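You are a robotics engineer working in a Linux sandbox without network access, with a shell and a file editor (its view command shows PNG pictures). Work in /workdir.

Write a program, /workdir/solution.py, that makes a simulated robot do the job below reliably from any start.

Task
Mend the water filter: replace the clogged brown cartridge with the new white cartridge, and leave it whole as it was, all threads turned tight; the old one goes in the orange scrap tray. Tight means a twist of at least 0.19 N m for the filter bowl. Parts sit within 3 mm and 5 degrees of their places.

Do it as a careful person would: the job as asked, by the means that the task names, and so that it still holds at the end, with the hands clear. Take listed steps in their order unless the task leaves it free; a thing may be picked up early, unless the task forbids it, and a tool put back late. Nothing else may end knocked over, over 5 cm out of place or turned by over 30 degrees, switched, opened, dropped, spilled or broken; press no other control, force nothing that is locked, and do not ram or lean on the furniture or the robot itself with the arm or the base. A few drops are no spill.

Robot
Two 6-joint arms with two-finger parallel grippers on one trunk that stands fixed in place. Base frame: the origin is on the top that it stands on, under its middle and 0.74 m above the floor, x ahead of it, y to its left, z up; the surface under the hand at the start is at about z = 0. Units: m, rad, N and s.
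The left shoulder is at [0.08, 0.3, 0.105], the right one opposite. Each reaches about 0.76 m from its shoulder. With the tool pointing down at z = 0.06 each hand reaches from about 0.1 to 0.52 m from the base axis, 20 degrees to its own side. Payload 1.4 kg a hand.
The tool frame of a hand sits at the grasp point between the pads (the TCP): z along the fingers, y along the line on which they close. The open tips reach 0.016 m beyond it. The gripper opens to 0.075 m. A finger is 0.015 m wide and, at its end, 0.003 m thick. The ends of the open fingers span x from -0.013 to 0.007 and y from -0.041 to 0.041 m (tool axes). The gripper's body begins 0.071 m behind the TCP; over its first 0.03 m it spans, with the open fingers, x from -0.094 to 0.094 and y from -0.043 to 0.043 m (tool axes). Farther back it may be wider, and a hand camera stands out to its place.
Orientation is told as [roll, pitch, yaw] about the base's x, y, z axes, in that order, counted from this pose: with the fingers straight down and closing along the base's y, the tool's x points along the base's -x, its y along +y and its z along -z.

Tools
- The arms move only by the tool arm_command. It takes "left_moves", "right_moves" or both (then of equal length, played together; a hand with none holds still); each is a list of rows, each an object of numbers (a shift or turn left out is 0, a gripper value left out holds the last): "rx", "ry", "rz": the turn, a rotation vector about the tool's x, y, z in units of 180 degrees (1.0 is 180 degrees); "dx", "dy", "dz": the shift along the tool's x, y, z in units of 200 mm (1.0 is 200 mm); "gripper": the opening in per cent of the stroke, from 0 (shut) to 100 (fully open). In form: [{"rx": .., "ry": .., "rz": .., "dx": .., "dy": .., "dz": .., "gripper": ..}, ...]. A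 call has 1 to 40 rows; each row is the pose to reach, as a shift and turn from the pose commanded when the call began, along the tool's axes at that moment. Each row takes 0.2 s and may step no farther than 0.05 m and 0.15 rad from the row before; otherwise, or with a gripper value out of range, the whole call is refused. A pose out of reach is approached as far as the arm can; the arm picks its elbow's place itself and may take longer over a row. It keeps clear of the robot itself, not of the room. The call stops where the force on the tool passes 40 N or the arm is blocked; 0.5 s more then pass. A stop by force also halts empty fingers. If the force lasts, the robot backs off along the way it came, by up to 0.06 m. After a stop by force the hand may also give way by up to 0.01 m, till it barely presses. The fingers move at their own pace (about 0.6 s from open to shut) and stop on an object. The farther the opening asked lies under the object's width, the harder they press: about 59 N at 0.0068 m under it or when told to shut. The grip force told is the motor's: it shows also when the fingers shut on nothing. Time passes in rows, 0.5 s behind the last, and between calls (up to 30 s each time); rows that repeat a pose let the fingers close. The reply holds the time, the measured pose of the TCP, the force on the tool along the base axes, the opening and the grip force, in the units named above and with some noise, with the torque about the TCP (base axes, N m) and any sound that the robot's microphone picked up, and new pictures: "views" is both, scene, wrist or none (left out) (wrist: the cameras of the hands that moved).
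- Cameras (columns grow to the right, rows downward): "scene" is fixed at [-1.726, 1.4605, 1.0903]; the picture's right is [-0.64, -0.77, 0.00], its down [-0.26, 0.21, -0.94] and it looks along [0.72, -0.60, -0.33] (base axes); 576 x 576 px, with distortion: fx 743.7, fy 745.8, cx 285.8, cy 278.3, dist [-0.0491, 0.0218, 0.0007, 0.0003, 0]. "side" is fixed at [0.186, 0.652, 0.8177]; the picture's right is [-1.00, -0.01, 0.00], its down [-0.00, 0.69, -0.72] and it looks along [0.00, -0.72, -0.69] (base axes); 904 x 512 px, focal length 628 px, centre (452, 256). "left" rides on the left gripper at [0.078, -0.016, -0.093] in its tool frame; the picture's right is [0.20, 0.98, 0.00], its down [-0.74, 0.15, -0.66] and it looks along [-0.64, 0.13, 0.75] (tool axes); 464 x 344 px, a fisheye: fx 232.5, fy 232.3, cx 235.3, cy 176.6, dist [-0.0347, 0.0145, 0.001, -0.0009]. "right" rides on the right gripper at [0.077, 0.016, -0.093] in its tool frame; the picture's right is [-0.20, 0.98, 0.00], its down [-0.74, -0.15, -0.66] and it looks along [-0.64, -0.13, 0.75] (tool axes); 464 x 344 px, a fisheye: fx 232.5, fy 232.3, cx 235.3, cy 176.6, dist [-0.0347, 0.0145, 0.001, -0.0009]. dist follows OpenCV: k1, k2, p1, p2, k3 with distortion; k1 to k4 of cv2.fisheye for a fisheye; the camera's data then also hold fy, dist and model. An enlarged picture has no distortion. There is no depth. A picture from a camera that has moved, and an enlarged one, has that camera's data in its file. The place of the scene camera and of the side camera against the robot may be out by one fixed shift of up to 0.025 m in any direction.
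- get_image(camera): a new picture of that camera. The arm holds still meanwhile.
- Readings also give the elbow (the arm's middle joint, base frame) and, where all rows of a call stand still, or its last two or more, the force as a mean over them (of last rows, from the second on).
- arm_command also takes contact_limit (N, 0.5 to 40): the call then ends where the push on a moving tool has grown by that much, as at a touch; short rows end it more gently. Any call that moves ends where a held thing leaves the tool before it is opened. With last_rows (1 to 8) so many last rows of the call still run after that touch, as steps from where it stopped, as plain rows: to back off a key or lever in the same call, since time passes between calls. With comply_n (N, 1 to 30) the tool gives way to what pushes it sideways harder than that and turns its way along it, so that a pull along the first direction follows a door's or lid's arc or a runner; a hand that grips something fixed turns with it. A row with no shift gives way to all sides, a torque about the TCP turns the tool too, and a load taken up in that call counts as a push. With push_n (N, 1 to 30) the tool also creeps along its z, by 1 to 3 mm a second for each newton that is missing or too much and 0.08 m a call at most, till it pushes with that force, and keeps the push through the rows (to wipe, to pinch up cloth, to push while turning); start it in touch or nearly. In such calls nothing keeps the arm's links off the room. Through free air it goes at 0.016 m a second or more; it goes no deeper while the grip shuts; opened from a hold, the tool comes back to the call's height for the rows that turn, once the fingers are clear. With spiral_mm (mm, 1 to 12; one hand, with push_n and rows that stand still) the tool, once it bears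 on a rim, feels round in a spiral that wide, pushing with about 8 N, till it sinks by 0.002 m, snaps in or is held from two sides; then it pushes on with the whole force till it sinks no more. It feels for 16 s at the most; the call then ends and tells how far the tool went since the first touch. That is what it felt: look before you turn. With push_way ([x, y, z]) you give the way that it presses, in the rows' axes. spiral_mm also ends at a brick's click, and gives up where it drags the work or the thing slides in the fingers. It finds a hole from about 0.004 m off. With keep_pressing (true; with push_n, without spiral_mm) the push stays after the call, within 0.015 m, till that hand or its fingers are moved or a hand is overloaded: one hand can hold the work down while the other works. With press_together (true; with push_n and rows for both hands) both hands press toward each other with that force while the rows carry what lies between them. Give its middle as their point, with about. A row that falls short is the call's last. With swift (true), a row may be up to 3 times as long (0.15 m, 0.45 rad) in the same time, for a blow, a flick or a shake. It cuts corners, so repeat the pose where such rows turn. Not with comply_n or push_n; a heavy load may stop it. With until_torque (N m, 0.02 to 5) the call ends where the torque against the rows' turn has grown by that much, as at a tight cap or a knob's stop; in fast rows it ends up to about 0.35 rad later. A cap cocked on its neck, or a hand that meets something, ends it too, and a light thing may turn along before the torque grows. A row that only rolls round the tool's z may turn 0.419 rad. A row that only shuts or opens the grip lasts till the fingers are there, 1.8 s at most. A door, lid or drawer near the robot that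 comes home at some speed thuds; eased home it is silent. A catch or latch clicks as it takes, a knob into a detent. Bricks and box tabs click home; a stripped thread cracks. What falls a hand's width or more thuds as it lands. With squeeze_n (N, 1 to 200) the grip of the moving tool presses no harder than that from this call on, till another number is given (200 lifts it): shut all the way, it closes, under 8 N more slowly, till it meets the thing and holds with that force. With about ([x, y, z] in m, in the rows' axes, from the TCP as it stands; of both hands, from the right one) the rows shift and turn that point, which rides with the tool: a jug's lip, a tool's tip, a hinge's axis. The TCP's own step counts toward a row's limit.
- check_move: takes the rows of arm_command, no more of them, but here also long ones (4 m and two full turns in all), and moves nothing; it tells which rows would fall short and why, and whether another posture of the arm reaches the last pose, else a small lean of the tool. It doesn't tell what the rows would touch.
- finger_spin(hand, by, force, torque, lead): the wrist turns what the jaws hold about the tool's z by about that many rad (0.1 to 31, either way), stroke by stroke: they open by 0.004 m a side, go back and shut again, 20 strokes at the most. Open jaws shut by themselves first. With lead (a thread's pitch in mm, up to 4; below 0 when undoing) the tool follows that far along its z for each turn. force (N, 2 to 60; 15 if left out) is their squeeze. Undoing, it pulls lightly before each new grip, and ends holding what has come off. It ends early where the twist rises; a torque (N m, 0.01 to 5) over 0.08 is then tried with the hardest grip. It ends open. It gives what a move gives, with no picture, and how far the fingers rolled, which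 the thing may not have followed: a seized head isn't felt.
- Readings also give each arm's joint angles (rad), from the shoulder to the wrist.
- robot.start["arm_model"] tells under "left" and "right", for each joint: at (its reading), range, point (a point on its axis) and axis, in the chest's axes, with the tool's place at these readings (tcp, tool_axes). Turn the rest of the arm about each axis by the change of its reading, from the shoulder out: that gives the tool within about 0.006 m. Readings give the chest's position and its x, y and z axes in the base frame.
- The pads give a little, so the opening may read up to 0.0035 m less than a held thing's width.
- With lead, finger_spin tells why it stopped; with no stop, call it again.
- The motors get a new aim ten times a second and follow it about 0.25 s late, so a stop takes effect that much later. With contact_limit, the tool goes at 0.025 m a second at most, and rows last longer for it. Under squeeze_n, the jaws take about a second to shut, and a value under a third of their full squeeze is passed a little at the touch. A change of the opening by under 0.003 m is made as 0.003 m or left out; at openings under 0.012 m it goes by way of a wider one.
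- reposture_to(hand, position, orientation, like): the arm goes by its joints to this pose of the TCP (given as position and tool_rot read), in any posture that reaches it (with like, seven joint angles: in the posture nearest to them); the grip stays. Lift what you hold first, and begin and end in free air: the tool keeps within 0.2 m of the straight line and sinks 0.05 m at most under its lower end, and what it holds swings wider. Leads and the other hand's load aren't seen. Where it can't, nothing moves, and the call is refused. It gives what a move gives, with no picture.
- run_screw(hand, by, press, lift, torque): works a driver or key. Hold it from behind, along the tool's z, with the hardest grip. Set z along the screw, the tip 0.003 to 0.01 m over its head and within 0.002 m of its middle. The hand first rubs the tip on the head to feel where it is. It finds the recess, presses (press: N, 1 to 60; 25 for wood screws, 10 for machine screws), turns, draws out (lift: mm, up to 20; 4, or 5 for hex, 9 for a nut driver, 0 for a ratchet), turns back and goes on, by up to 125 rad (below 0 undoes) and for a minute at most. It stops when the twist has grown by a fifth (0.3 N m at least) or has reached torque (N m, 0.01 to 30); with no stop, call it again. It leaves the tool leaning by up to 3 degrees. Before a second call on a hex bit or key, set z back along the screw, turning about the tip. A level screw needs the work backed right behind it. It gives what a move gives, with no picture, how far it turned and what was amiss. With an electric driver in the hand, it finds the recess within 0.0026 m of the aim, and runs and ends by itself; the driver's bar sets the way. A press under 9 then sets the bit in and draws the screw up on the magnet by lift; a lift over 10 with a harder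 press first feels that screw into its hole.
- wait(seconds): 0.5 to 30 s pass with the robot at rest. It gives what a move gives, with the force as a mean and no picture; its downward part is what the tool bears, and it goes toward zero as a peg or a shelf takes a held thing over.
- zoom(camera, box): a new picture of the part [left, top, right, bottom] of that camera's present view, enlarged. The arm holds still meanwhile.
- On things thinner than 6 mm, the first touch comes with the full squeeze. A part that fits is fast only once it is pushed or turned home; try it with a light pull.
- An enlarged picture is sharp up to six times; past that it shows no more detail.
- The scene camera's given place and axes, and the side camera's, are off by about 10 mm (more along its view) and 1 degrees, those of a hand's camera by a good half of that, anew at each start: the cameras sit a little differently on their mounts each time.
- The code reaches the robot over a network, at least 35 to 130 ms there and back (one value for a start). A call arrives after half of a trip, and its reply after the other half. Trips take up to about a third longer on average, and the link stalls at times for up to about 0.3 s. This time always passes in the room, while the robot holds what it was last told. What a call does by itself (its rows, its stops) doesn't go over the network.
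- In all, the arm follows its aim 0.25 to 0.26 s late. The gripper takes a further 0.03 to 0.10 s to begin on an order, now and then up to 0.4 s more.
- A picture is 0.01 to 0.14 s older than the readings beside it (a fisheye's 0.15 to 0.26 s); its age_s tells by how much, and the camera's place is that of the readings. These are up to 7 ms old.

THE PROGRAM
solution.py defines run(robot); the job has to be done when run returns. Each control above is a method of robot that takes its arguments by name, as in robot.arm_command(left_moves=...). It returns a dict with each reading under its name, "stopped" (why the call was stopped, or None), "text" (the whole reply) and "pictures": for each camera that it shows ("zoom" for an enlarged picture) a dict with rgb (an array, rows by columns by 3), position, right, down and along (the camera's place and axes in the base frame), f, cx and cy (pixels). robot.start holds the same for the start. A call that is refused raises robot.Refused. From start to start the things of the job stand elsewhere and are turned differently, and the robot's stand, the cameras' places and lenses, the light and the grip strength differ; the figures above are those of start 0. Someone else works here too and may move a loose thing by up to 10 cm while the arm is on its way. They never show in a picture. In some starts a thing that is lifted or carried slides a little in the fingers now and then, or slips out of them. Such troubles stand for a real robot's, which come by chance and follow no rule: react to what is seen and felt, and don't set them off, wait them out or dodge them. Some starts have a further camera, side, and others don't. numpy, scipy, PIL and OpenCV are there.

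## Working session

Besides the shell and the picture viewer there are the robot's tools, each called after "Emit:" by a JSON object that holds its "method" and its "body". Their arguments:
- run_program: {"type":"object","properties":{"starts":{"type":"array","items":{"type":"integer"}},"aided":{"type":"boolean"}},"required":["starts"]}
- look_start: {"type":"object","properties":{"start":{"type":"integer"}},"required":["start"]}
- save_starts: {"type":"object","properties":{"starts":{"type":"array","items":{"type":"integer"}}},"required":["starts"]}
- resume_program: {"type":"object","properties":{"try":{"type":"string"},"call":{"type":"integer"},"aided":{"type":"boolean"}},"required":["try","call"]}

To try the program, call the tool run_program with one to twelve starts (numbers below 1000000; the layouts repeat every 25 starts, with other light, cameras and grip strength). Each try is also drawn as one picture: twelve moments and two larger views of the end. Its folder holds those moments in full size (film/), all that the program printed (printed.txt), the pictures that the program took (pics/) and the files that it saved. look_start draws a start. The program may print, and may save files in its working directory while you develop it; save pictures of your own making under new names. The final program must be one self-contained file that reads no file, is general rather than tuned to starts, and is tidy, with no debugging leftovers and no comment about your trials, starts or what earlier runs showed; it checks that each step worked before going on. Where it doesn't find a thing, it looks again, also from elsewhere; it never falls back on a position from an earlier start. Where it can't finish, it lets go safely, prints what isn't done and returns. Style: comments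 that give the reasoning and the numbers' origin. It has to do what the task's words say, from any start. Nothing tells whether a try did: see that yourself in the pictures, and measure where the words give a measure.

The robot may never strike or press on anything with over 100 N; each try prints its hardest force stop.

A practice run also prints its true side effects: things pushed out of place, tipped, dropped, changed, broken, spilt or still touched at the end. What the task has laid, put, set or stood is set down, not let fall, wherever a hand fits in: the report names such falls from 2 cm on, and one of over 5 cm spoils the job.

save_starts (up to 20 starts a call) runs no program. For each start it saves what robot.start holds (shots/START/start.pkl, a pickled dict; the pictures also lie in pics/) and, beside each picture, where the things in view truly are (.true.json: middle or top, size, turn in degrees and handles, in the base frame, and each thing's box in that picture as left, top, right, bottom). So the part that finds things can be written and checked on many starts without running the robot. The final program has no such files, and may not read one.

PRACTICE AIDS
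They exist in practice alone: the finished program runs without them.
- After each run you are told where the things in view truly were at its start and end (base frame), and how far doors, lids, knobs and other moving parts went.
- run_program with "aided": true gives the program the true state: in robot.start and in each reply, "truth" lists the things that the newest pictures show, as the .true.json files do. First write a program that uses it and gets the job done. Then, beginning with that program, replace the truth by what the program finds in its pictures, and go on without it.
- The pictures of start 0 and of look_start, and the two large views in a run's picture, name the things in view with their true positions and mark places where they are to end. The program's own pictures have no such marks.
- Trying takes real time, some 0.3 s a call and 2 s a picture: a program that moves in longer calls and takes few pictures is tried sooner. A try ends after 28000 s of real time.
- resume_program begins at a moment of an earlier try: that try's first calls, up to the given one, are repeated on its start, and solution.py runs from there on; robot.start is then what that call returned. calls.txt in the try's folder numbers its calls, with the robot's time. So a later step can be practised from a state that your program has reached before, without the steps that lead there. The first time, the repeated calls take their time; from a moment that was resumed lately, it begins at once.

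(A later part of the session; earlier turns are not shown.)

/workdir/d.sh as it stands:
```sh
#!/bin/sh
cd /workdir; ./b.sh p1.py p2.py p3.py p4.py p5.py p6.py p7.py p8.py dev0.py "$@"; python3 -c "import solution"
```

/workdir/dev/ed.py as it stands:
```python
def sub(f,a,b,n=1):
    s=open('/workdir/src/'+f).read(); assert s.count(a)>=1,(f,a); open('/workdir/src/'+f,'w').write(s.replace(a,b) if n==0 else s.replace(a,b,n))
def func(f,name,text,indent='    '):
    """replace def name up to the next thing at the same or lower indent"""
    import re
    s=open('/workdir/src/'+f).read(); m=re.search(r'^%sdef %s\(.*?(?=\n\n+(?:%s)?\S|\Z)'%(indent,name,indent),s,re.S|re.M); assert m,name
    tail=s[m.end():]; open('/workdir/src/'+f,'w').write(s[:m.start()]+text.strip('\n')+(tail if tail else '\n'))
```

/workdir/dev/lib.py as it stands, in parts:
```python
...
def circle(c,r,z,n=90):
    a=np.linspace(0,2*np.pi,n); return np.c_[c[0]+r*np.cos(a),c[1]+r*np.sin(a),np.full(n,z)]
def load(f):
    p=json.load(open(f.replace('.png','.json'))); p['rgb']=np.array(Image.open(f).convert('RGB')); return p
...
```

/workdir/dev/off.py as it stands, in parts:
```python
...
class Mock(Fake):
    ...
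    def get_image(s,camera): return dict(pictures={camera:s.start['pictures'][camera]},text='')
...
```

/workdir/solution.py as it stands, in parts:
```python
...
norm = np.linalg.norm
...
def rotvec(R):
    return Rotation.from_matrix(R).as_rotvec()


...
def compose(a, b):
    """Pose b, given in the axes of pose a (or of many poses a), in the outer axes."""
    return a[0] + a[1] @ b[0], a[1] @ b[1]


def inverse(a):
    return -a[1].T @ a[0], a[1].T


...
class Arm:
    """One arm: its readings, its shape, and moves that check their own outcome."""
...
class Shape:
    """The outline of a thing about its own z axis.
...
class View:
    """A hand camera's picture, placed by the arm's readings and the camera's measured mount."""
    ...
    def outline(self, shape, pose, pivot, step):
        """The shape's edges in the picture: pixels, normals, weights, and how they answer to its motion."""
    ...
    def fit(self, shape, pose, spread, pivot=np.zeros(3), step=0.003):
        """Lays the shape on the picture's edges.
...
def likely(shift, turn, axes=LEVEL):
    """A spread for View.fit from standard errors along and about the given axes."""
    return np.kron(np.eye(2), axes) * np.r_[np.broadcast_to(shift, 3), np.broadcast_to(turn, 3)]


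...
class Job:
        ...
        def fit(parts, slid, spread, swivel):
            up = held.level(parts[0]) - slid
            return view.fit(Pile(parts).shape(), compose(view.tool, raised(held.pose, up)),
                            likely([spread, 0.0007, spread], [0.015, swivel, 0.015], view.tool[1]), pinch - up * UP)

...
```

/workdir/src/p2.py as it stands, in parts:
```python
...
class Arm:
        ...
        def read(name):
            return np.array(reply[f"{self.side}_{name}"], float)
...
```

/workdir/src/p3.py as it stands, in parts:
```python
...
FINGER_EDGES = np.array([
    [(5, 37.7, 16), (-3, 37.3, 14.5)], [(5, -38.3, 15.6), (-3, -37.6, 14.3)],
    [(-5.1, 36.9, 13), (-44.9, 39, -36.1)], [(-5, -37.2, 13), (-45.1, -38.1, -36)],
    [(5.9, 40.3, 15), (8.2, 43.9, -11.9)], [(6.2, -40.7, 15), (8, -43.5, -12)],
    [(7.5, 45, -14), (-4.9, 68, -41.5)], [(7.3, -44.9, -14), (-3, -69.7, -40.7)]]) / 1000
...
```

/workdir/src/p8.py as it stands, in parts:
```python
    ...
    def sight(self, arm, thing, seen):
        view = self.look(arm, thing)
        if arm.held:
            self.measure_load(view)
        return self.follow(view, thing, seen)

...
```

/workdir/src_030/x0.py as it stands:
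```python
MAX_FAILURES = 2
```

```bash
cd /workdir && ls shots/231/pics; cat dev/v.py; cat dev/lib.py | head -40; cat > dev/mt.py <<'E'
import sys,pickle,numpy as np,cv2
sys.path.insert(0,'/workdir')
import solution as S
from PIL import Image
class R: pass
ims=[]
for n in sys.argv[1:]:
    r=R(); r.start=pickle.load(open(f'/workdir/shots/{n}/start.pkl','rb'))
    for side in ('left','right'):
        a=S.Arm(r,side,{}); pic=r.start['pictures'][side]
        v=S.View(a,pic); v.hand=[]; f=S.Shape(lines=S.FINGER_EDGES*a.mirror)
        s=v.fit(f,v.tool,S.likely(0.005,0.01),a.camera[0],0.002)
        d=S.compose(S.inverse(v.tool),s.pose)
        print(n,side,'%.2f'%s.match,(d[0]*1000).round(1),(S.rotvec(d[1])/S.DEG).round(2),pic['rgb'].mean().round())
        K=2; im=cv2.resize(pic['rgb'],None,fx=K,fy=K,interpolation=cv2.INTER_CUBIC)
        for pose,c in((v.tool,(255,0,0)),(s.pose,(0,255,0))):
            for p in v.outline(f,pose,np.zeros(3),0.003)[0]: cv2.circle(im,tuple(np.rint((p+.5)*K-.5).astype(int)),1,c,-1)
        ims.append(im)
Image.fromarray(np.vstack([np.hstack(ims[i:i+2]) for i in range(0,min(len(ims),4),2)])).save('/workdir/pics/m.png')
E
python3 dev/mt.py 231 225
```

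```text
000_left.json
000_left.png
000_left.true.json
000_right.json
000_right.png
000_right.true.json
000_scene.json
000_scene.png
000_scene.true.json
000_side.json
000_side.png
000_side.true.json
# v.py run n1 n2 ... : overlays of the fits in these pictures
exec(open('/workdir/dev/off.py').read()); use('p1','p2','p3','p4','p5')
def load(run):
    return pickle.load(open(glob.glob(f'/workdir/runs/{run}*/views.pkl')[0],'rb'))
class FA: pass
def mkview(r):
    a=FA(); a.gap=r['gap']; a.camera=r['camera']; a.given_camera=r['given']; a.table_tint=r['tint']; return View(a,r['pic'])
if __name__=='__main__':
    R={r['n']:r for r in load(sys.argv[1])}; ims=[]; k=float(__import__('os').environ.get('K',1.4))
    for n in sys.argv[2:]:
        n,_,w=n.partition(':'); r=R[min(R,key=lambda m:abs(m-int(n)))]; v=mkview(r); im=up(v.rgb,k); F=r['fits']
        if w: F=[F[int(i)] for i in w.split(',') if i!='x']
        for i,f in enumerate(F):
            v.screens=[(Shape(**s),p) for s,p in f[5]]; dots(im,v.outline(Shape(**f[0]),f[2],np.zeros(3),.003)[0],k,[(255,255,0),(255,0,255),(0,255,255),(255,0,0)][i%4],10)
        cv2.putText(im,'%d %s'%(r['n'],' '.join('%.2f'%f[3] for f in F)),(5,20),0,.6,(0,255,0),2); ims.append(im)
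    sheet(ims,3 if len(ims)>4 else 2)
import pickle,sys,glob,json
from PIL import Image
exec(open('/workdir/dev/kin.py').read()); exec(open('/workdir/dev/cam.py').read())
np.set_printoptions(precision=4,suppress=True,linewidth=200)
def circle(c,r,z,n=90):
    a=np.linspace(0,2*np.pi,n); return np.c_[c[0]+r*np.cos(a),c[1]+r*np.sin(a),np.full(n,z)]
def load(f):
    p=json.load(open(f.replace('.png','.json'))); p['rgb']=np.array(Image.open(f).convert('RGB')); return p
def draw(im,uv,col,k=1): cv2.polylines(im,[np.round(((uv+0.5)*k-0.5)*16).astype(np.int32)],False,col,1,cv2.LINE_AA,4)
def up(rgb,k): return np.ascontiguousarray(cv2.resize(rgb,None,fx=k,fy=k,interpolation=cv2.INTER_CUBIC))
def sheet(ims,cols,f):
    h=max(i.shape[0] for i in ims); w=max(i.shape[1] for i in ims); W=np.zeros((h*((len(ims)+cols-1)//cols),w*cols,3),np.uint8)
    for n,i in enumerate(ims): W[n//cols*h:n//cols*h+i.shape[0],n%cols*w:n%cols*w+i.shape[1]]=i
    Image.fromarray(W).save(f)
231 left 0.50 [-1.7 -0.8 -1.1] [-0.1  0.1  0.2] 112.0
231 right 0.96 [-6.1  4.8  5.1] [-0.07  0.13 -0.03] 114.0
225 left 0.98 [ 4.3  0.8 -2.9] [-0.18 -0.25  0.04] 122.0
225 right 0.89 [-1.1 -1.2  0.8] [-0.35  0.34  0.29] 125.0
```

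View /workdir/pics/m.png

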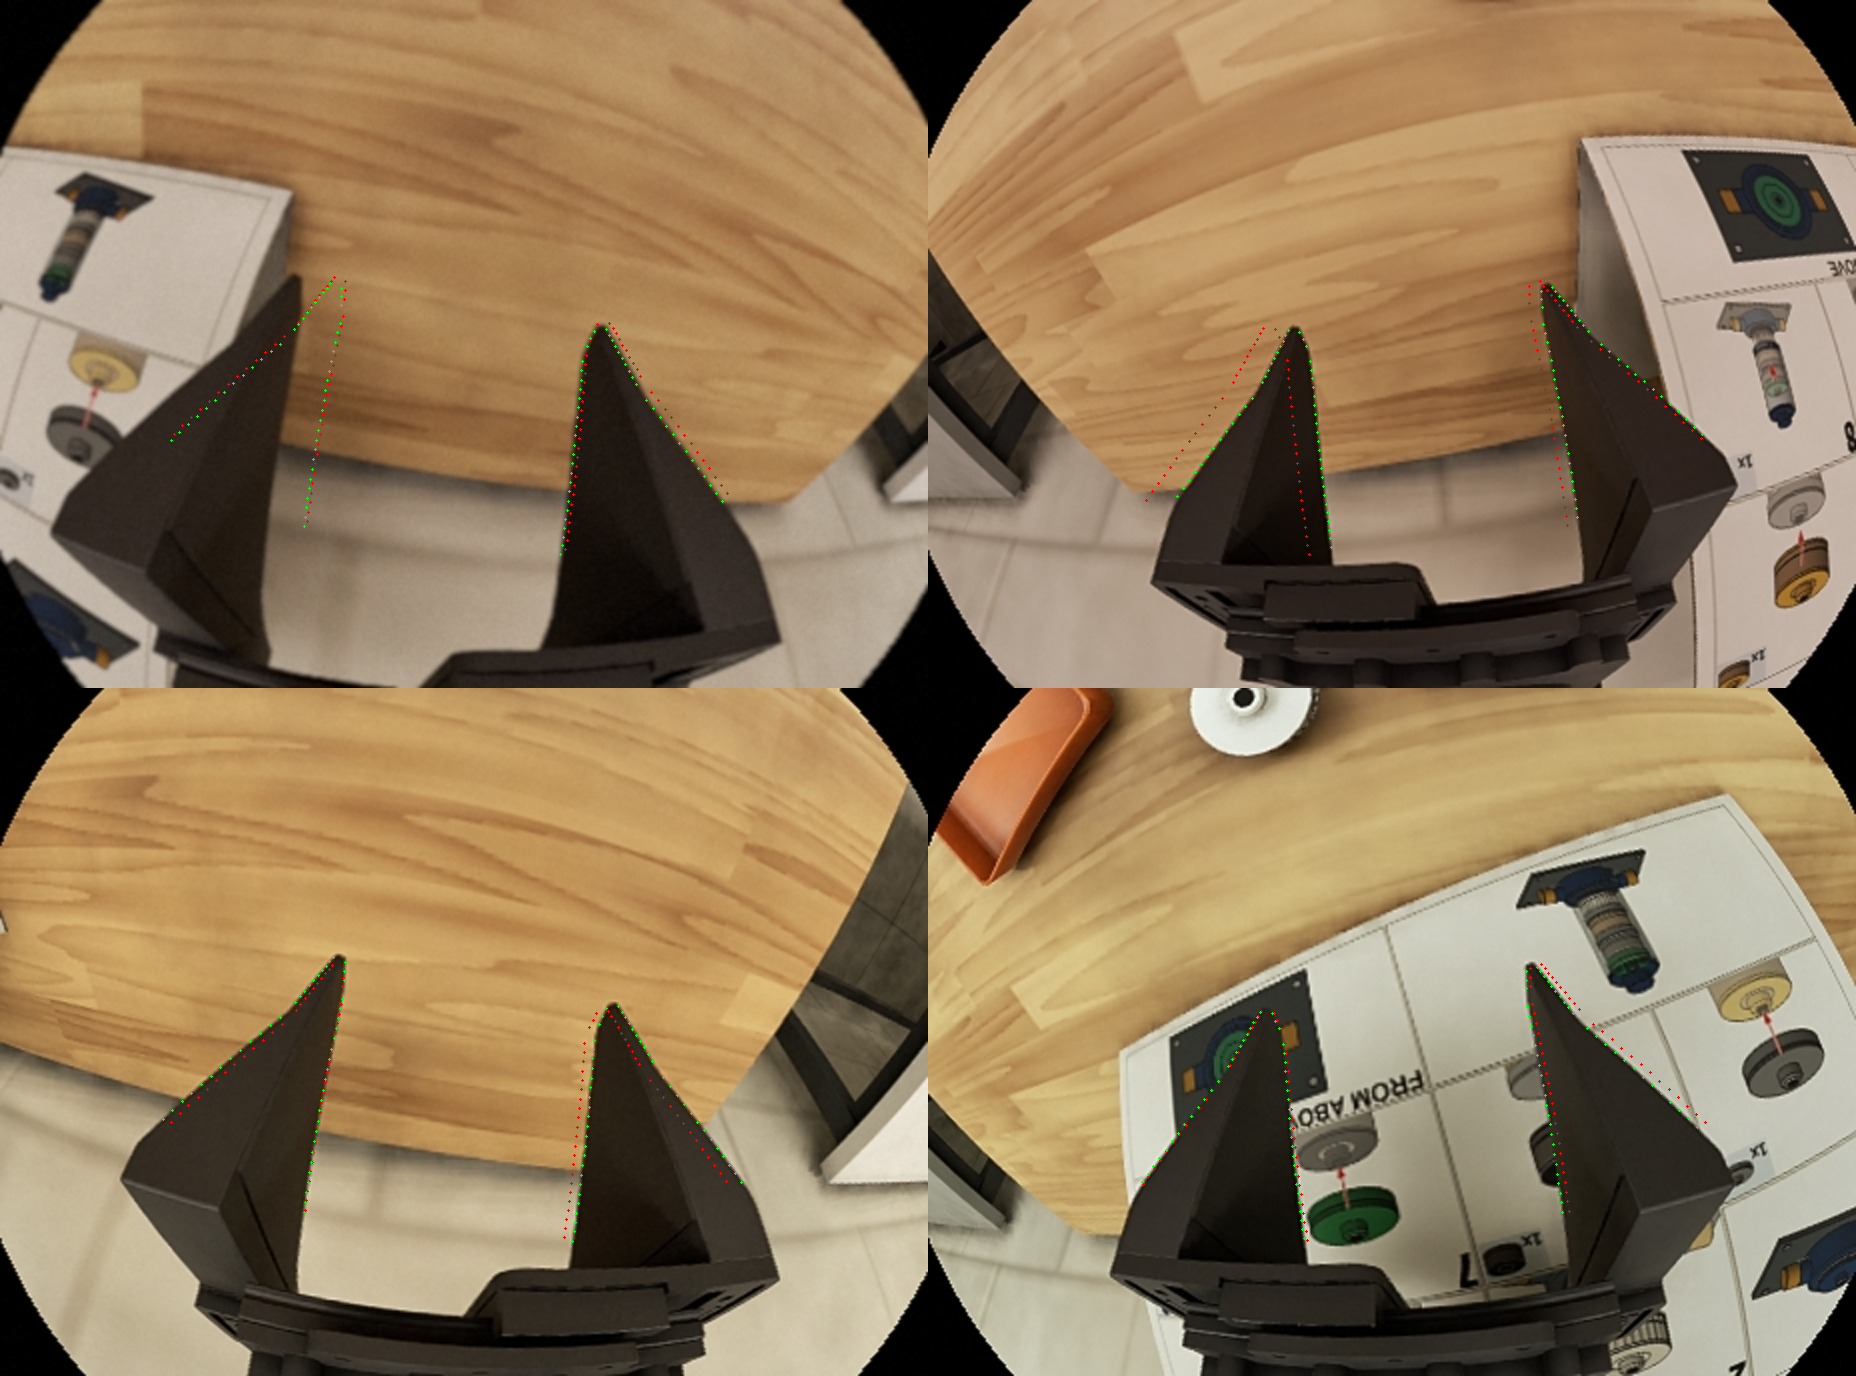

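Emit:
{"method": "save_starts", "body": {"starts": [500,501,502,503,504,505,506,507,508,509,510,511,512,513,514,515,516,517,518,519]}}

```text
shots/500: start.pkl, pics/000_scene.true.json, pics/000_right.true.json, pics/000_left.true.json, pics/000_side.true.json
shots/501: start.pkl, pics/000_scene.true.json, pics/000_right.true.json, pics/000_left.true.json, pics/000_side.true.json
shots/502: start.pkl, pics/000_scene.true.json, pics/000_right.true.json, pics/000_left.true.json, pics/000_side.true.json
shots/503: start.pkl, pics/000_scene.true.json, pics/000_right.true.json, pics/000_left.true.json, pics/000_side.true.json
shots/504: start.pkl, pics/000_scene.true.json, pics/000_right.true.json, pics/000_left.true.json, pics/000_side.true.json
shots/505: start.pkl, pics/000_scene.true.json, pics/000_right.true.json, pics/000_left.true.json, pics/000_side.true.json
shots/506: start.pkl, pics/000_scene.true.json, pics/000_right.true.json, pics/000_left.true.json, pics/000_side.true.json
shots/507: start.pkl, pics/000_scene.true.json, pics/000_right.true.json, pics/000_left.true.json, pics/000_side.true.json
shots/508: start.pkl, pics/000_scene.true.json, pics/000_right.true.json, pics/000_left.true.json, pics/000_side.true.json
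shots/509: start.pkl, pics/000_scene.true.json, pics/000_right.true.json, pics/000_left.true.json, pics/000_side.true.json
shots/510: start.pkl, pics/000_scene.true.json, pics/000_right.true.json, pics/000_left.true.json, pics/000_side.true.json
shots/511: start.pkl, pics/000_scene.true.json, pics/000_right.true.json, pics/000_left.true.json, pics/000_side.true.json
shots/512: start.pkl, pics/000_scene.true.json, pics/000_right.true.json, pics/000_left.true.json, pics/000_side.true.json
shots/513: start.pkl, pics/000_scene.true.json, pics/000_right.true.json, pics/000_left.true.json, pics/000_side.true.json
shots/514: start.pkl, pics/000_scene.true.json, pics/000_right.true.json, pics/000_left.true.json, pics/000_side.true.json
shots/515: start.pkl, pics/000_scene.true.json, pics/000_right.true.json, pics/000_left.true.json, pics/000_side.true.json
shots/516: start.pkl, pics/000_scene.true.json, pics/000_right.true.json, pics/000_left.true.json, pics/000_side.true.json
shots/517: start.pkl, pics/000_scene.true.json, pics/000_right.true.json, pics/000_left.true.json, pics/000_side.true.json
shots/518: start.pkl, pics/000_scene.true.json, pics/000_right.true.json, pics/000_left.true.json, pics/000_side.true.json
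shots/519: start.pkl, pics/000_scene.true.json, pics/000_right.true.json, pics/000_left.true.json, pics/000_side.true.json
```

Emit:
{"method": "save_starts", "body": {"starts": [520,521,522,523,524,525,526,527,528,529,530,531,532,533,534,535,536,537,538,539]}}

```text
shots/520: start.pkl, pics/000_scene.true.json, pics/000_right.true.json, pics/000_left.true.json, pics/000_side.true.json
shots/521: start.pkl, pics/000_scene.true.json, pics/000_right.true.json, pics/000_left.true.json, pics/000_side.true.json
shots/522: start.pkl, pics/000_scene.true.json, pics/000_right.true.json, pics/000_left.true.json
shots/523: start.pkl, pics/000_scene.true.json, pics/000_right.true.json, pics/000_left.true.json, pics/000_side.true.json
shots/524: start.pkl, pics/000_scene.true.json, pics/000_right.true.json, pics/000_left.true.json, pics/000_side.true.json
shots/525: start.pkl, pics/000_scene.true.json, pics/000_right.true.json, pics/000_left.true.json, pics/000_side.true.json
shots/526: start.pkl, pics/000_scene.true.json, pics/000_right.true.json, pics/000_left.true.json, pics/000_side.true.json
shots/527: start.pkl, pics/000_scene.true.json, pics/000_right.true.json, pics/000_left.true.json, pics/000_side.true.json
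shots/528: start.pkl, pics/000_scene.true.json, pics/000_right.true.json, pics/000_left.true.json, pics/000_side.true.json
shots/529: start.pkl, pics/000_scene.true.json, pics/000_right.true.json, pics/000_left.true.json, pics/000_side.true.json
shots/530: start.pkl, pics/000_scene.true.json, pics/000_right.true.json, pics/000_left.true.json, pics/000_side.true.json
shots/531: start.pkl, pics/000_scene.true.json, pics/000_right.true.json, pics/000_left.true.json, pics/000_side.true.json
shots/532: start.pkl, pics/000_scene.true.json, pics/000_right.true.json, pics/000_left.true.json, pics/000_side.true.json
shots/533: start.pkl, pics/000_scene.true.json, pics/000_right.true.json, pics/000_left.true.json, pics/000_side.true.json
shots/534: start.pkl, pics/000_scene.true.json, pics/000_right.true.json, pics/000_left.true.json
shots/535: start.pkl, pics/000_scene.true.json, pics/000_right.true.json, pics/000_left.true.json, pics/000_side.true.json
shots/536: start.pkl, pics/000_scene.true.json, pics/000_right.true.json, pics/000_left.true.json, pics/000_side.true.json
shots/537: start.pkl, pics/000_scene.true.json, pics/000_right.true.json, pics/000_left.true.json, pics/000_side.true.json
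shots/538: start.pkl, pics/000_scene.true.json, pics/000_right.true.json, pics/000_left.true.json, pics/000_side.true.json
shots/539: start.pkl, pics/000_scene.true.json, pics/000_right.true.json, pics/000_left.true.json, pics/000_side.true.json
```

```bash
cd /workdir && cat > dev/mt2.py <<'E'
import sys,pickle,glob,time,numpy as np
sys.path.insert(0,'/workdir')
import solution as S
class R: pass
rows=[]
for f in sorted(glob.glob('/workdir/shots/*/start.pkl')):
    r=R(); r.start=pickle.load(open(f,'rb')); n=f.split('/')[-2]
    for side in ('left','right'):
        a=S.Arm(r,side,{}); pic=r.start['pictures'][side]
        v=S.View(a,pic); v.hand=[]; sh=S.Shape(lines=S.FINGER_EDGES*a.mirror)
        res=[v.fit(sh,v.tool,S.likely(k,0.01),a.camera[0],0.002) for k in (0.005,0.01,0.015)]
        b=max(res,key=lambda s:s.match); b2=v.fit(sh,b.pose,S.likely(0.005,0.01),a.camera[0],0.002)
        def off(s):
            c=S.compose(S.inverse(s.pose),(v.eye,v.axes)); return (c[0]-a.camera[0])*1000, S.rotvec(c[1]@a.camera[1].T)/S.DEG
        rows.append((n,side,[s.match for s in res],b2.match,*off(b),off(res[0])[0],off(res[1])[0],off(b2)[0]))
O=np.array([r[4] for r in rows]); print('sd',O.std(0),'mean',O.mean(0),'max',abs(O).max(0), 'rot sd',np.array([r[5] for r in rows]).std(0))
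for r in sorted(rows,key=lambda r:-np.linalg.norm(r[4]))[:14]+[r for r in rows if min(r[2])<0.85]:
    print(r[0],r[1],np.round(r[2],2),round(r[3],2),r[4].round(1),r[5].round(2),'|',r[6].round(1),r[7].round(1),r[8].round(1))
E
python3 dev/mt2.py
```

```text
sd [5.14498192 3.92152845 5.29754904] mean [ 0.4732688   0.25581237 -0.50909364] max [14.37144096 10.59036154 16.19105714] rot sd [0.35729231 0.21034705 0.24184546]
231 left [0.5  0.89 0.91] 0.89 [-8.4  8.2 16.2] [-0.02  0.04  0.15] | [1.8 0.7 1.2] [-8.4  8.1 16.1] [-8.3  8.4 16.2]
6 left [0.88 0.89 0.89] 0.9 [-14.4  -1.5   6.9] [ 0.46  0.21 -0.34] | [-14.3  -1.2   6.8] [-14.4  -1.5   6.9] [-14.5  -1.5   6.9]
8 left [0.97 0.98 0.98] 0.98 [-8.7  0.7 10.8] [-0.    0.08 -0.08] | [-8.7  0.8 10.7] [-8.7  0.7 10.8] [-8.8  0.5 10.9]
2 left [0.96 0.96 0.98] 0.96 [10.4  0.1 -8.8] [-0.74 -0.09  0.41] | [10.3 -0.1 -8.6] [10.3  0.1 -8.9] [10.5 -0.  -8.7]
17 right [0.98 0.98 0.98] 0.98 [  0.5  -4.1 -12.9] [ 0.49  0.15 -0.39] | [  0.6  -3.8 -12.5] [  0.5  -4.1 -12.8] [  0.4  -4.2 -13. ]
534 right [0.96 0.97 0.97] 0.98 [  6.   -5.2 -10.8] [-0.04  0.2   0.03] | [  5.9  -4.8 -10.5] [  5.9  -5.2 -10.7] [  5.8  -5.3 -11. ]
502 right [0.9  0.89 0.89] 0.91 [ 7.6  7.4 -8.2] [ 0.29 -0.18 -0.38] | [ 7.6  7.4 -8.2] [ 7.5  7.6 -8.3] [ 8.   7.4 -8. ]
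19 right [0.85 0.85 0.86] 0.87 [-7.6 -9.  -6. ] [-0.07 -0.16 -0.06] | [-7.4 -8.4 -5.6] [-7.6 -8.9 -6. ] [-7.5 -9.3 -5.9]
535 left [0.99 0.99 0.98] 0.95 [  3.8  -1.9 -12.5] [-0.5   0.09  0.23] | [  3.8  -1.9 -12.5] [  3.7  -1.8 -12.8] [  3.6  -2.1 -12.9]
7 right [0.87 0.85 0.85] 0.84 [12.2  1.4 -4. ] [ 0.11 -0.07  0.04] | [12.2  1.4 -4. ] [12.4  1.4 -4. ] [12.5  1.6 -3.8]
21 right [0.89 0.89 0.89] 0.9 [-11.7  -5.2   1. ] [ 0.07  0.18 -0.07] | [-11.5  -5.    1.1] [-11.7  -5.2   1. ] [-11.8  -5.3   0.8]
21 left [0.97 0.97 0.97] 0.97 [  7.7   1.7 -10. ] [ 0.03 -0.12 -0.17] | [  7.7   1.7 -10. ] [  7.8   1.9 -10.2] [  7.9   1.7 -10.1]
523 right [0.86 0.88 0.85] 0.86 [ 2.7 10.6 -6. ] [-0.05 -0.08  0.12] | [ 2.9 10.2 -6. ] [ 2.7 10.6 -6. ] [ 2.7 10.8 -6. ]
509 left [0.95 0.96 0.96] 0.98 [  3.9  -0.9 -11.8] [ 0.18 -0.17 -0.25] | [  3.9  -0.9 -11.5] [  3.9  -0.9 -11.8] [  3.9  -1.1 -11.7]
0 right [0.84 0.82 0.82] 0.83 [ 3.7 -2.7  2.7] [ 0.3   0.09 -0.16] | [ 3.7 -2.7  2.7] [ 3.9 -2.9  2.9] [ 3.7 -2.8  2.7]
19 right [0.85 0.85 0.86] 0.87 [-7.6 -9.  -6. ] [-0.07 -0.16 -0.06] | [-7.4 -8.4 -5.6] [-7.6 -8.9 -6. ] [-7.5 -9.3 -5.9]
2 right [0.87 0.85 0.82] 0.85 [ 9.6  1.  -6.7] [ 0.16 -0.03 -0.28] | [ 9.6  1.  -6.7] [ 9.8  1.1 -6.7] [10.   0.8 -6.6]
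231 left [0.5  0.89 0.91] 0.89 [-8.4  8.2 16.2] [-0.02  0.04  0.15] | [1.8 0.7 1.2] [-8.4  8.1 16.1] [-8.3  8.4 16.2]
24 left [0.85 0.88 0.88] 0.9 [-1.3 -8.   5.4] [-0.47 -0.03  0.22] | [-1.3 -7.6  5.3] [-1.3 -8.   5.4] [-1.1 -8.3  6. ]
500 right [0.84 0.83 0.83] 0.84 [2.3 3.9 0.3] [-0.02  0.05 -0.08] | [2.3 3.9 0.3] [2.3 4.  0.4] [2.3 3.9 0.3]
505 right [0.85 0.84 0.85] 0.89 [10.7  0.4  2.5] [ 0.3  -0.39 -0.29] | [10.3  0.6  2.2] [10.6  0.5  2.3] [11.1  0.3  3. ]
523 right [0.86 0.88 0.85] 0.86 [ 2.7 10.6 -6. ] [-0.05 -0.08  0.12] | [ 2.9 10.2 -6. ] [ 2.7 10.6 -6. ] [ 2.7 10.8 -6. ]
529 left [0.8  0.83 0.83] 0.82 [-3.9 10.   5.2] [ 0.34  0.11 -0.29] | [-3.9  9.5  5.1] [-3.9 10.   5.2] [-4. 10.  5.]
```

```bash
cd /workdir && python3 - <<'E'
exec(open('dev/ed.py').read())
func('p3.py','measure_mount','''
def measure_mount(arm, picture):
    """The camera sits 5 to 20 mm and about 0.6 degrees off its given place; its own fingers show which way."""
    view = View(arm, picture)
    view.hand = []
    fingers = Shape(lines=FINGER_EDGES * arm.mirror)
    sights = [view.fit(fingers, view.tool, likely(shift, 0.01), arm.camera[0], 0.002) for shift in (0.005, 0.01, 0.015)]
    for seen in [sight for sight in sights if sight.match > max(0.75, max(s.match for s in sights) - 0.06)][:1]:
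        arm.camera = compose(inverse(seen.pose), (view.eye, view.axes))
''',indent='')
E
tail -22 src/p3.py; printf 'MAX_FAILURES = 3\nMAX_STEPS = 34\n' > src/x0.py; ./d.sh x0.py
```

```text
        return max(sights, key=evidence)


def likely(shift, turn, axes=LEVEL):
    """A spread for View.fit from standard errors along and about the given axes."""
    return np.kron(np.eye(2), axes) * np.r_[np.broadcast_to(shift, 3), np.broadcast_to(turn, 3)]


def first_sight(view, thing):
    """Fits a thing near its noted place. The readings lean by 2 to 6 degrees about the hand."""
    hand = compose(inverse(thing.pose), view.tool)[0]
    return view.fit_widely(thing.shape(), thing.pose, likely([0.012, 0.012, 0.007], [0.06, 0.06, 0.04]), hand)


def measure_mount(arm, picture):
    """The camera sits 5 to 20 mm and about 0.6 degrees off its given place; its own fingers show which way."""
    view = View(arm, picture)
    view.hand = []
    fingers = Shape(lines=FINGER_EDGES * arm.mirror)
    sights = [view.fit(fingers, view.tool, likely(shift, 0.01), arm.camera[0], 0.002) for shift in (0.005, 0.01, 0.015)]
    for seen in [sight for sight in sights if sight.match > max(0.75, max(s.match for s in sights) - 0.06)][:1]:
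        arm.camera = compose(inverse(seen.pose), (view.eye, view.axes))
```

```bash
cd /workdir && python3 - <<'E'
exec(open('dev/ed.py').read())
func('p3.py','measure_mount','''
def measure_mount(arm, picture):
    """The camera sits 5 to 20 mm and about 0.6 degrees off its given place; its own fingers show which way."""
    view = View(arm, picture)
    view.hand = []
    fingers = Shape(lines=FINGER_EDGES * arm.mirror)
    near, wider = (view.fit(fingers, view.tool, likely(shift, 0.01), arm.camera[0], 0.002) for shift in (0.005, 0.013))
    seen = wider if wider.match > near.match + 0.06 else near
    if seen.match > 0.75:
        arm.camera = compose(inverse(seen.pose), (view.eye, view.axes))
''',indent='')
E
./d.sh x0.py; awk 'length>120' src/p*.py; python3 - <<'E'
import sys,pickle,glob,numpy as np
sys.path.insert(0,'/workdir')
import solution as S
class R: pass
bad=0
for f in sorted(glob.glob('/workdir/shots/*/start.pkl')):
    r=R(); r.start=pickle.load(open(f,'rb'))
    for side in ('left','right'):
        a=S.Arm(r,side,{}); S.measure_mount(a,r.start['pictures'][side]); bad+=a.camera is a.given_camera
        if '231' in f: print((a.camera[0]-a.given_camera[0])*1000)
print(bad)
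E
```

```text
[-8.3  8.2 16.2]
[ 6.4 -4.7 -4.9]
0
```

Emit:
{"method": "run_program", "body": {"starts": [225,231], "aided": true}}

```text
start 225: the program ran to its end; ended at 1159 s after 921 calls; force stops 0; side effects: none; picture: runs/047_start225/film.png
truly, at the start (base frame, m): white cartridge middle [0.204, -0.325, 0.016], turned 175.0 degrees; mesh screen middle [0.165, -0.17, 0.076], turned -90.0 degrees; resin cartridge middle [0.165, -0.17, 0.093], turned -90.0 degrees; mesh screen middle [0.165, -0.17, 0.111], turned -90.0 degrees; carbon cartridge middle [0.165, -0.17, 0.128], turned -90.0 degrees; top strainer middle [0.165, -0.17, 0.146], turned -90.0 degrees; filter bowl middle [0.165, -0.17, 0.107], turned -90.0 degrees; clogged brown cartridge middle [0.165, -0.17, 0.058], turned -90.0 degrees; orange scrap tray top [0.141, -0.47, 0.004], turned -70.0 degrees; filter leaflet middle [0.425, -0.291, 0.133], turned -81.0 degrees; orange scrap tray middle [0.141, -0.47, 0.014], turned -70.0 degrees
truly, at the end (base frame, m): white cartridge middle [0.165, -0.169, 0.058], turned -93.0 degrees; mesh screen middle [0.165, -0.169, 0.076], turned -175.0 degrees; resin cartridge middle [0.165, -0.169, 0.093], turned -89.0 degrees; mesh screen middle [0.165, -0.169, 0.111], turned -89.0 degrees; carbon cartridge middle [0.165, -0.17, 0.128], turned -89.0 degrees; top strainer middle [0.165, -0.17, 0.146], turned -89.0 degrees; filter bowl middle [0.165, -0.17, 0.107], turned -31.0 degrees; clogged brown cartridge middle [0.14, -0.471, 0.02], turned -21.0 degrees; orange scrap tray top [0.141, -0.47, 0.004], turned -70.0 degrees; filter leaflet middle [0.425, -0.291, 0.133], turned -81.0 degrees; orange scrap tray middle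 [0.141, -0.47, 0.014], turned -70.0 degrees
The filter is whole and tight. The brown cartridge is in the tray.

start 231: the program ran to its end; ended at 819 s after 641 calls; force stops 0; side effects: none; picture: runs/047_start231/film.png
truly, at the start (base frame, m): white cartridge middle [0.07, -0.084, 0.016], turned 20.0 degrees; mesh screen middle [0.165, 0.03, 0.076], turned -90.0 degrees; resin cartridge middle [0.165, 0.03, 0.093], turned -90.0 degrees; mesh screen middle [0.165, 0.03, 0.111], turned -90.0 degrees; carbon cartridge middle [0.165, 0.03, 0.128], turned -90.0 degrees; top strainer middle [0.165, 0.03, 0.146], turned -90.0 degrees; filter bowl middle [0.165, 0.03, 0.107], turned -90.0 degrees; clogged brown cartridge middle [0.165, 0.03, 0.058], turned -90.0 degrees; orange scrap tray top [0.249, -0.182, 0.004], turned 90.0 degrees; orange scrap tray middle [0.249, -0.182, 0.014], turned 90.0 degrees; filter leaflet middle [0.503, -0.001, 0.133], turned -94.0 degrees
truly, at the end (base frame, m): white cartridge middle [0.164, 0.03, 0.058], turned -34.0 degrees; mesh screen middle [0.165, 0.03, 0.076], turned -170.0 degrees; resin cartridge middle [0.165, 0.03, 0.093], turned -87.0 degrees; mesh screen middle [0.165, 0.03, 0.111], turned -87.0 degrees; carbon cartridge middle [0.165, 0.03, 0.128], turned -82.0 degrees; top strainer middle [0.165, 0.03, 0.146], turned -82.0 degrees; filter bowl middle [0.165, 0.03, 0.107], turned 87.0 degrees; clogged brown cartridge middle [0.252, -0.181, 0.02], turned 47.0 degrees; orange scrap tray top [0.249, -0.182, 0.004], turned 90.0 degrees; orange scrap tray middle [0.249, -0.182, 0.014], turned 90.0 degrees
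The filter is whole and tight. The brown cartridge is in the tray.
```

```bash
cd /workdir; grep -E "STEP|> (take|set_aside|pull_apart|scrap|stack)|< parting|TROUBLE" runs/047_start225/dev.txt | cut -c1-150; awk '$1>=395 && $1<=700 {printf "%s:%s%s ", $1, $2, substr($4,1,1)} END{print ""}' runs/043_start225/calls.txt | fold -w 220
```

```text
  41   85.8  STEP ['bas+bro+low+res+upp+car+str+bow', 'whi'] [None, None]
 247  365.7  STEP ['bas+bro+low+res+upp+car+str+bow', 'whi'] [None, None]
 247  365.7  > take filter bow left h0.058/t52 -1.3599
 265  382.1   < parting bow
 278  393.2  STEP ['bas+bro+low+res+upp+car+str', 'whi'] ['bow', None]
 278  393.2  > set_aside left
 300  415.4  STEP ['bas+bro+low+res+upp+car+str', 'whi', 'bow'] [None, None]
 300  415.4  > take filter res+upp+car+str left h0.016/t42 -1.3591
 332  444.5   < parting res+upp+car+str
 332  444.5  STEP ['bas+bro+low', 'whi', 'bow'] ['res+upp+car+str', None]
 332  444.5  > set_aside left
 355  473.2  STEP ['bas+bro+low', 'whi', 'bow', 'res+upp+car+str'] [None, None]
 355  473.2  > take white cartridge whi right h0.012/t10 -0.9480
 373  493.5   < parting whi
 373  493.5  STEP ['bas+bro+low', 'bow', 'res+upp+car+str'] [None, 'whi']
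 373  493.5  > set_aside right
 396  519.6  STEP ['bas+bro+low', 'bow', 'res+upp+car+str', 'whi'] [None, None]
 396  519.6  > take filter bro+low right h0.033/t25 0.2708
 418  540.1   < parting bro+low
 418  540.1  STEP ['bas', 'bow', 'res+upp+car+str', 'whi'] [None, 'bro+low']
 418  540.1  > set_aside right
 441  565.1  STEP ['bas', 'bow', 'res+upp+car+str', 'whi', 'bro+low'] [None, None]
 441  565.1  > take brown cartridge bro+low left h0.033/t10 0.1940
 457  589.3   < parting bro+low
 457  589.3  STEP ['bas', 'bow', 'res+upp+car+str', 'whi'] ['bro+low', None]
 457  589.3  > pull_apart left
 490  624.4  STEP ['bas', 'bow', 'res+upp+car+str', 'whi'] ['low', 'bro']
 490  624.4  > scrap right -1.4192
 507  649.8  STEP ['bas', 'bow', 'res+upp+car+str', 'whi'] ['low', None]
 507  649.8  > stack left white cartridge -1.3493
 539  682.8  STEP ['bas', 'bow', 'res+upp+car+str', 'whi+low'] [None, None]
 539  682.8  > take white cartridge whi+low right h0.033/t10 1.3266
 561  710.3   < parting whi+low
 561  710.3  STEP ['bas', 'bow', 'res+upp+car+str'] [None, 'whi+low']
 561  710.3  > stack right filter 0.6271
 578  726.3  STEP ['bas+whi+low', 'bow', 'res+upp+car+str'] [None, None]
 578  726.3  > take resin cartridge res+upp+car+str left h0.016/t30 -0.3725
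 600  750.8   < parting res+upp+car+str
 600  750.8  STEP ['bas+whi+low', 'bow'] ['res+upp+car+str', None]
 600  750.8  > stack left filter -1.3538
 615  770.8  STEP ['bas+whi+low+res+upp+car+str', 'bow'] [None, None]
 615  770.8  > take bowl bow left h0.058/t52 -0.8137
 643  796.0   < parting bow
 643  796.0  STEP ['bas+whi+low+res+upp+car+str'] ['bow', None]
 643  796.0  > stack left filter -1.3621
 674  825.7  STEP ['bas+whi+low+res+upp+car+str+bow'] [None, None]
395:521.0a 396:521.1g 397:522.4a 398:522.6g 399:524.3a 400:524.4g 401:527.7a 402:527.8g 403:530.4c 404:533.5a 405:533.6g 406:534.6a 407:535.5a 408:536.3a 409:537.1a 410:538.0a 411:538.8a 412:539.6a 413:540.5a 414:541.3a 
415:542.1a 416:543.0a 417:543.8a 418:544.6a 419:545.4a 420:546.3a 421:547.2a 422:547.3g 423:548.3a 424:549.3a 425:551.1a 426:551.3g 427:551.6c 428:557.9a 429:558.7a 430:559.1c 431:566.1a 432:566.2g 433:567.7a 434:567.8g 
435:568.9a 436:569.0g 437:570.5a 438:570.6g 439:571.7a 440:571.8g 441:572.9a 442:573.0g 443:574.5a 444:574.6g 445:575.7a 446:575.8g 447:576.9a 448:577.0g 449:578.9a 450:579.0g 451:582.2a 452:582.4g 453:582.8c 454:586.6a 
455:586.7g 456:587.6a 457:587.8c 458:592.8a 459:592.9g 460:594.2a 461:594.3g 462:595.8a 463:596.0g 464:597.6a 465:597.8g 466:598.9a 467:599.0g 468:600.1a 469:600.2g 470:601.7a 471:601.9g 472:603.0a 473:603.1g 474:604.9a 
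475:606.2a 476:606.4g 477:609.5a 478:610.4a 479:611.2a 480:612.6a 481:614.7a 482:614.9c 483:620.2a 484:620.3c 485:621.5a 486:621.7g 487:622.6a 488:622.8c 489:627.8a 490:627.9g 491:629.0a 492:629.8a 493:630.9a 494:631.1c 
495:636.1a 496:636.3c 497:642.0a 498:642.1g 499:643.4a 500:644.2a 501:645.0a 502:645.9a 503:646.7a 504:647.6a 505:648.4a 506:649.2a 507:650.0a 508:650.9a 509:651.7a 510:652.7a 511:653.6a 512:654.4a 513:655.2a 514:656.1a 
515:656.9a 516:657.7a 517:658.6a 518:659.4a 519:660.2a 520:661.1a 521:661.9a 522:662.7a 523:663.5a 524:664.4a 525:664.5g 526:665.4a 527:666.4a 528:668.2a 529:668.4g 530:669.5a 531:669.7c 532:671.0a 533:671.1g 534:672.8a 
535:672.9g 536:674.4a 537:674.5g 538:676.0a 539:676.1g 540:677.8a 541:677.9g 542:681.2a 543:681.3g 544:681.8c 545:687.9a 546:688.0g 547:688.9a 548:689.1c 549:694.3a 550:694.4g 551:695.7a 552:696.5a 553:697.5a 554:697.8c 
555:703.0a 556:703.2c 557:704.2a 558:704.3g 559:705.2a 560:705.4c 561:710.4a 562:710.5g 563:711.6a 564:712.5a 565:713.5a 566:713.7c 567:718.8a 568:719.0c 569:724.7a 570:724.8g 571:726.1a 572:727.0a 573:727.8a 574:728.6a 
575:729.5a 576:730.3a 577:731.1a 578:731.9a 579:732.8a 580:733.6a 581:734.4a 582:735.3a 583:736.1a 584:737.0a 585:737.8a 586:738.6a 587:739.5a 588:740.3a 589:741.1a 590:742.0a 591:742.8a 592:743.6a 593:744.5a 594:745.3a 
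595:746.1a 596:747.0a 597:747.8a 598:747.9g 599:750.4a 600:750.7c 601:752.3a 602:752.4g 603:753.5a 604:754.4a 605:755.2a 606:756.0a 607:756.9a 608:757.7a 609:758.5a 610:759.4a 611:760.2a 612:761.0a 613:761.9a 614:762.7a 
615:763.5a 616:764.3a 617:765.2a 618:766.0a 619:766.9a 620:767.7a 621:768.5a 622:769.4a 623:770.2a 624:771.0a 625:771.8a 626:772.7a 627:773.5a 628:773.6g 629:774.5a 630:776.4a 631:778.2a 632:778.3g 633:779.5a 634:779.7c 
635:780.9a 636:781.0g 637:782.7a 638:782.8g 639:784.3a 640:784.4g 641:785.9a 642:786.0g 643:787.7a 644:787.9g 645:791.2a 646:791.3g 647:791.8c 648:797.6a 649:797.8g 650:798.6a 651:798.8c 652:804.1a 653:804.2g 654:805.2a 
655:806.1a 656:807.1a 657:807.3c 658:812.4a 659:812.5c 660:813.6a 661:813.7g 662:814.6a 663:814.8c 664:819.8a 665:819.9g 666:821.0a 667:821.8a 668:822.9a 669:823.1c 670:828.1a 671:828.3c 672:834.0a 673:834.1g 674:835.5a 
675:836.3a 676:837.1a 677:838.0a 678:838.8a 679:839.6a 680:840.4a 681:841.2a 682:842.1a 683:842.9a 684:843.7a 685:844.6a 686:845.4a 687:846.2a 688:847.1a 689:847.9a 690:848.7a 691:849.5a 692:850.4a 693:851.2a 694:852.0a 
695:852.9a 696:853.7a 697:854.5a 698:855.3a 699:855.5g 700:856.4a 
```

```bash
cd /workdir && sed -n '/^ 457 /,/^ 491 /p' runs/047_start225/dev.txt | grep -v "NOTE" | cut -c1-200 | tail -42; cat > src/probe.py <<'E'
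import numpy as np
def run(robot):
    s=robot.start
    for k in s:
        if k.startswith(('left_','right_')) and 'joint' not in k and 'elbow' not in k: print(k,s[k])
    print(s.get('stopped'), s['text'][-400:])
    seen={}
    for cam in ('left','right','scene','side'):
        try: r=robot.get_image(camera=cam)
        except Exception as e: continue
        for t in r.get('truth',[]):
            if 'centre' in t: seen[t['name'],tuple(t['centre'])]=t['tilt']
    for k,v in seen.items(): print(k,v)
E
cp src/probe.py solution.py
```

```text
 893 1115.4   . l n1 g72 200 p [164.8 -168.3 190.4] aim-p [1.4 0.0 -0.5] [0.2 -0.1 0.1] F [-0.1  0.  -0.4] T [-10.0 -10.0 10.0] gap 53.8 Y38/107
 894 1117.8   . l n9  p [160.3 -169.7 192.2] aim-p [0.1 1.1 -3.1] [0.6 -0.0 0.4] F [ 1.5  4.  -1.5] T [-40.0 0.0 -20.0] gap 53.8 Y38/107
 895 1117.8   LOOK l tray(141 -470 14 t0) brow(140 -471 20 t180) whit(165 -169 58 t0) mesh(165 -169 76 t0) resi(165 -169 93 t0) bowl(165 -170 107 t0 y38) mesh(165 -169 111 t0) carb(165 -170 128 t0) to
 895 1117.8   fit 0.65 L0.41 at [165.2 -177.1 8.7] moved [0.2 1.0 -0.2] lean [-0.8 1.0] <- follow
 896 1119.6   . l n1 g0 30 p [159.6 -169.9 191.6] aim-p [0.8 1.3 -2.5] [0.6 -0.2 0.2] F [ 1.1 -0.4  0.9] T [-30.0 80.0 -90.0] gap 33.9 Y38/107
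 897 1120.4   . l n1  p [160.8 -169.7 190.9] aim-p [-0.3 1.1 -3.8] [0.7 -0.1 0.1] F [-0.7 -1.7  7.9] T [220.0 110.0 -110.0] gap 33.9 Y38/107
 898 1123.9   . l n14  0.3 p [165.9 -169.7 190.8] aim-p [0.9 1.5 -4.1] [0.8 -0.4 -0.6] F [-3.4  3.5  0.1] T [-40.0 -70.0 100.0] gap 33.9 Y-6/107
 899 1124.7   . l n1  p [165.5 -169.5 191.7] aim-p [0.4 -0.2 -0.9] [0.1 -0.0 0.2] F [ 0.7 -3.2  2.6] T [110.0 -150.0 50.0] gap 33.9 Y-6/107
 900 1126.2   . l n1 g72 200 p [165.0 -169.7 191.7] aim-p [0.9 0.0 -0.9] [0.1 -0.0 0.3] F [-0.1  0.1 -0.7] T [10.0 -30.0 -10.0] gap 53.9 Y-6/107
 901 1128.7   . l n9  p [159.9 -169.9 192.4] aim-p [0.5 1.3 -3.6] [0.9 0.4 0.4] F [0.4 1.1 1.2] T [-50.0 20.0 -60.0] gap 53.9 Y-6/107
 902 1128.7   LOOK l tray(141 -470 14 t0) brow(140 -471 20 t180) whit(165 -169 58 t0) mesh(165 -169 76 t0) resi(165 -169 93 t0) bowl(165 -170 107 t0 y-6) mesh(165 -169 111 t0) carb(165 -170 128 t0) to
 902 1128.7   fit 0.64 L0.41 at [165.9 -177.7 8.8] moved [0.7 -0.5 0.1] lean [-0.8 1.1] <- follow
 903 1130.7   . l n1 g0 30 p [158.7 -169.2 190.8] aim-p [1.7 0.6 -2.0] [0.6 -0.0 0.3] F [-0.2  3.2  0.4] T [-140.0 90.0 -100.0] gap 33.9 Y-6/107
 904 1131.5   . l n1  p [159.1 -169.0 190.4] aim-p [1.4 0.4 -3.6] [0.5 -0.1 0.1] F [0.4 2.5 3.6] T [80.0 150.0 -100.0] gap 33.9 Y-6/107
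 905 1135.1   . l n14  0.3 p [162.4 -168.6 191.1] aim-p [0.0 0.0 0.0] [0.0 0.0 0.0] F [0.6 1.8 0.6] T [-50.0 -10.0 -70.0] gap 33.8 Y-28/107
 906 1135.9   . l n1  p [162.4 -168.6 191.1] aim-p [0.0 0.0 0.0] [0.0 0.0 0.0] F [-0.2  0.3  1.1] T [20.0 -30.0 -60.0] gap 33.8 Y-28/107
 907 1137.0   . l n1 g72 200 p [162.9 -167.7 189.7] aim-p [-0.5 -0.9 1.4] [-0.3 0.1 -0.5] F [0.3 0.4 0.8] T [20.0 20.0 -90.0] gap 53.8 Y-28/107
 908 1138.9   . l n6  p [161.5 -170.4 189.0] aim-p [-1.1 1.8 -0.3] [0.7 -0.1 -0.0] F [ 0.4  3.7 -2.3] T [-70.0 40.0 -50.0] gap 53.8 Y-28/107
 909 1138.9   LOOK l tray(141 -470 14 t0) brow(140 -471 20 t180) whit(165 -169 58 t0) mesh(165 -169 76 t0) resi(165 -169 93 t0) bowl(165 -170 107 t0 y-28) mesh(165 -169 111 t0) carb(165 -170 128 t0) t
 909 1138.9   fit 0.63 L0.40 at [164.8 -177.7 9.6] moved [-1.0 -0.1 0.8] lean [-0.8 1.0] <- follow
 910 1140.1   . l n2  p [159.2 -168.7 189.8] aim-p [-2.7 1.7 1.6] [0.6 -0.2 -1.2] F [ 0.5  0.7 -1.2] T [-80.0 -10.0 20.0] gap 53.8 Y-28/107
 911 1140.1   LOOK l tray(141 -470 14 t0) brow(140 -471 20 t180) whit(165 -169 58 t0) mesh(165 -169 76 t0) resi(165 -169 93 t0) bowl(165 -170 107 t0 y-28) mesh(165 -169 111 t0) carb(165 -170 128 t0) t
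 911 1140.1   fit 0.61 L0.41 at [164.2 -178.5 9.6] moved [-0.7 -0.8 0.0] lean [-0.9 1.2] <- follow
 912 1141.9   . l n1 g0 30 p [158.7 -169.0 189.8] aim-p [-2.2 2.0 1.6] [0.7 -0.4 -1.0] F [ 0.5 -2.3  0.8] T [-10.0 80.0 -10.0] gap 34.2 Y-28/107
 913 1142.7   . l n1  p [158.3 -169.0 189.6] aim-p [-1.8 2.0 -0.2] [0.7 -0.4 -1.0] F [ 1.1 -3.3  2.8] T [90.0 120.0 0.0] gap 34.2 Y-28/107
 914 1144.0   . l n14  0.3 p [158.4 -169.2 189.7] aim-p [0.0 0.0 0.0] [0.0 0.0 0.0] F [ 1.4  4.2 -1. ] T [-160.0 200.0 -370.0] gap 34.2 Y-31/107
 914 1144.0   > twist left 
 915 1145.3    . l n3  p [160.7 -168.8 189.6] aim-p [-2.1 -0.3 0.1] [0.0 -0.0 -2.5] F [-0.7  0.9 -0.4] T [-60.0 90.0 -30.0] gap 34.2 Y-31/107
 916 1146.5    . l n3  p [161.0 -168.7 189.8] aim-p [-2.2 -0.3 -0.1] [0.1 -0.4 -4.1] F [-1.4 -3.6  2.2] T [70.0 -160.0 430.0] gap 34.1 Y-31/107
 916 1146.5   < twist 0.4347
 916 1146.5   > withdraw left
 917 1147.3    . l n1  p [161.1 -168.8 189.5] aim-p [-0.1 0.1 0.3] [-0.2 0.0 -0.4] F [-0.9  5.8  0.1] T [-150.0 -70.0 -240.0] gap 34.1 Y-31/107
 918 1149.3    . l n1 g100 200 p [160.4 -168.9 189.6] aim-p [0.6 0.2 0.2] [-0.2 0.0 -0.2] F [0.5 0.5 0.3] T [-20.0 10.0 0.0] gap 75.0 Y-31/107
 919 1151.5    . l n8  p [137.0 -130.7 225.1] aim-p [-0.1 4.3 2.7] [0.4 -0.0 -1.8] F [ 1.  -1.1 -2. ] T [0.0 -10.0 -50.0] gap 75.0 Y-31/107
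 919 1151.5  > recover
 921 1158.5  . l n31  p [298.0 459.5 331.0] aim-p [21.8 -9.5 -1.0] [-0.2 0.7 -3.0] F [1.1 1.6 2.3] T [20.0 -40.0 60.0] gap 75.0 Y-31/107
 921 1158.5  > recover
 921 1158.5  > recover
 921 1158.5  > recover
 921 1158.5  > recover
 921 1158.5  > recover
 921 1158.5  END real 1619 cpu 62
```

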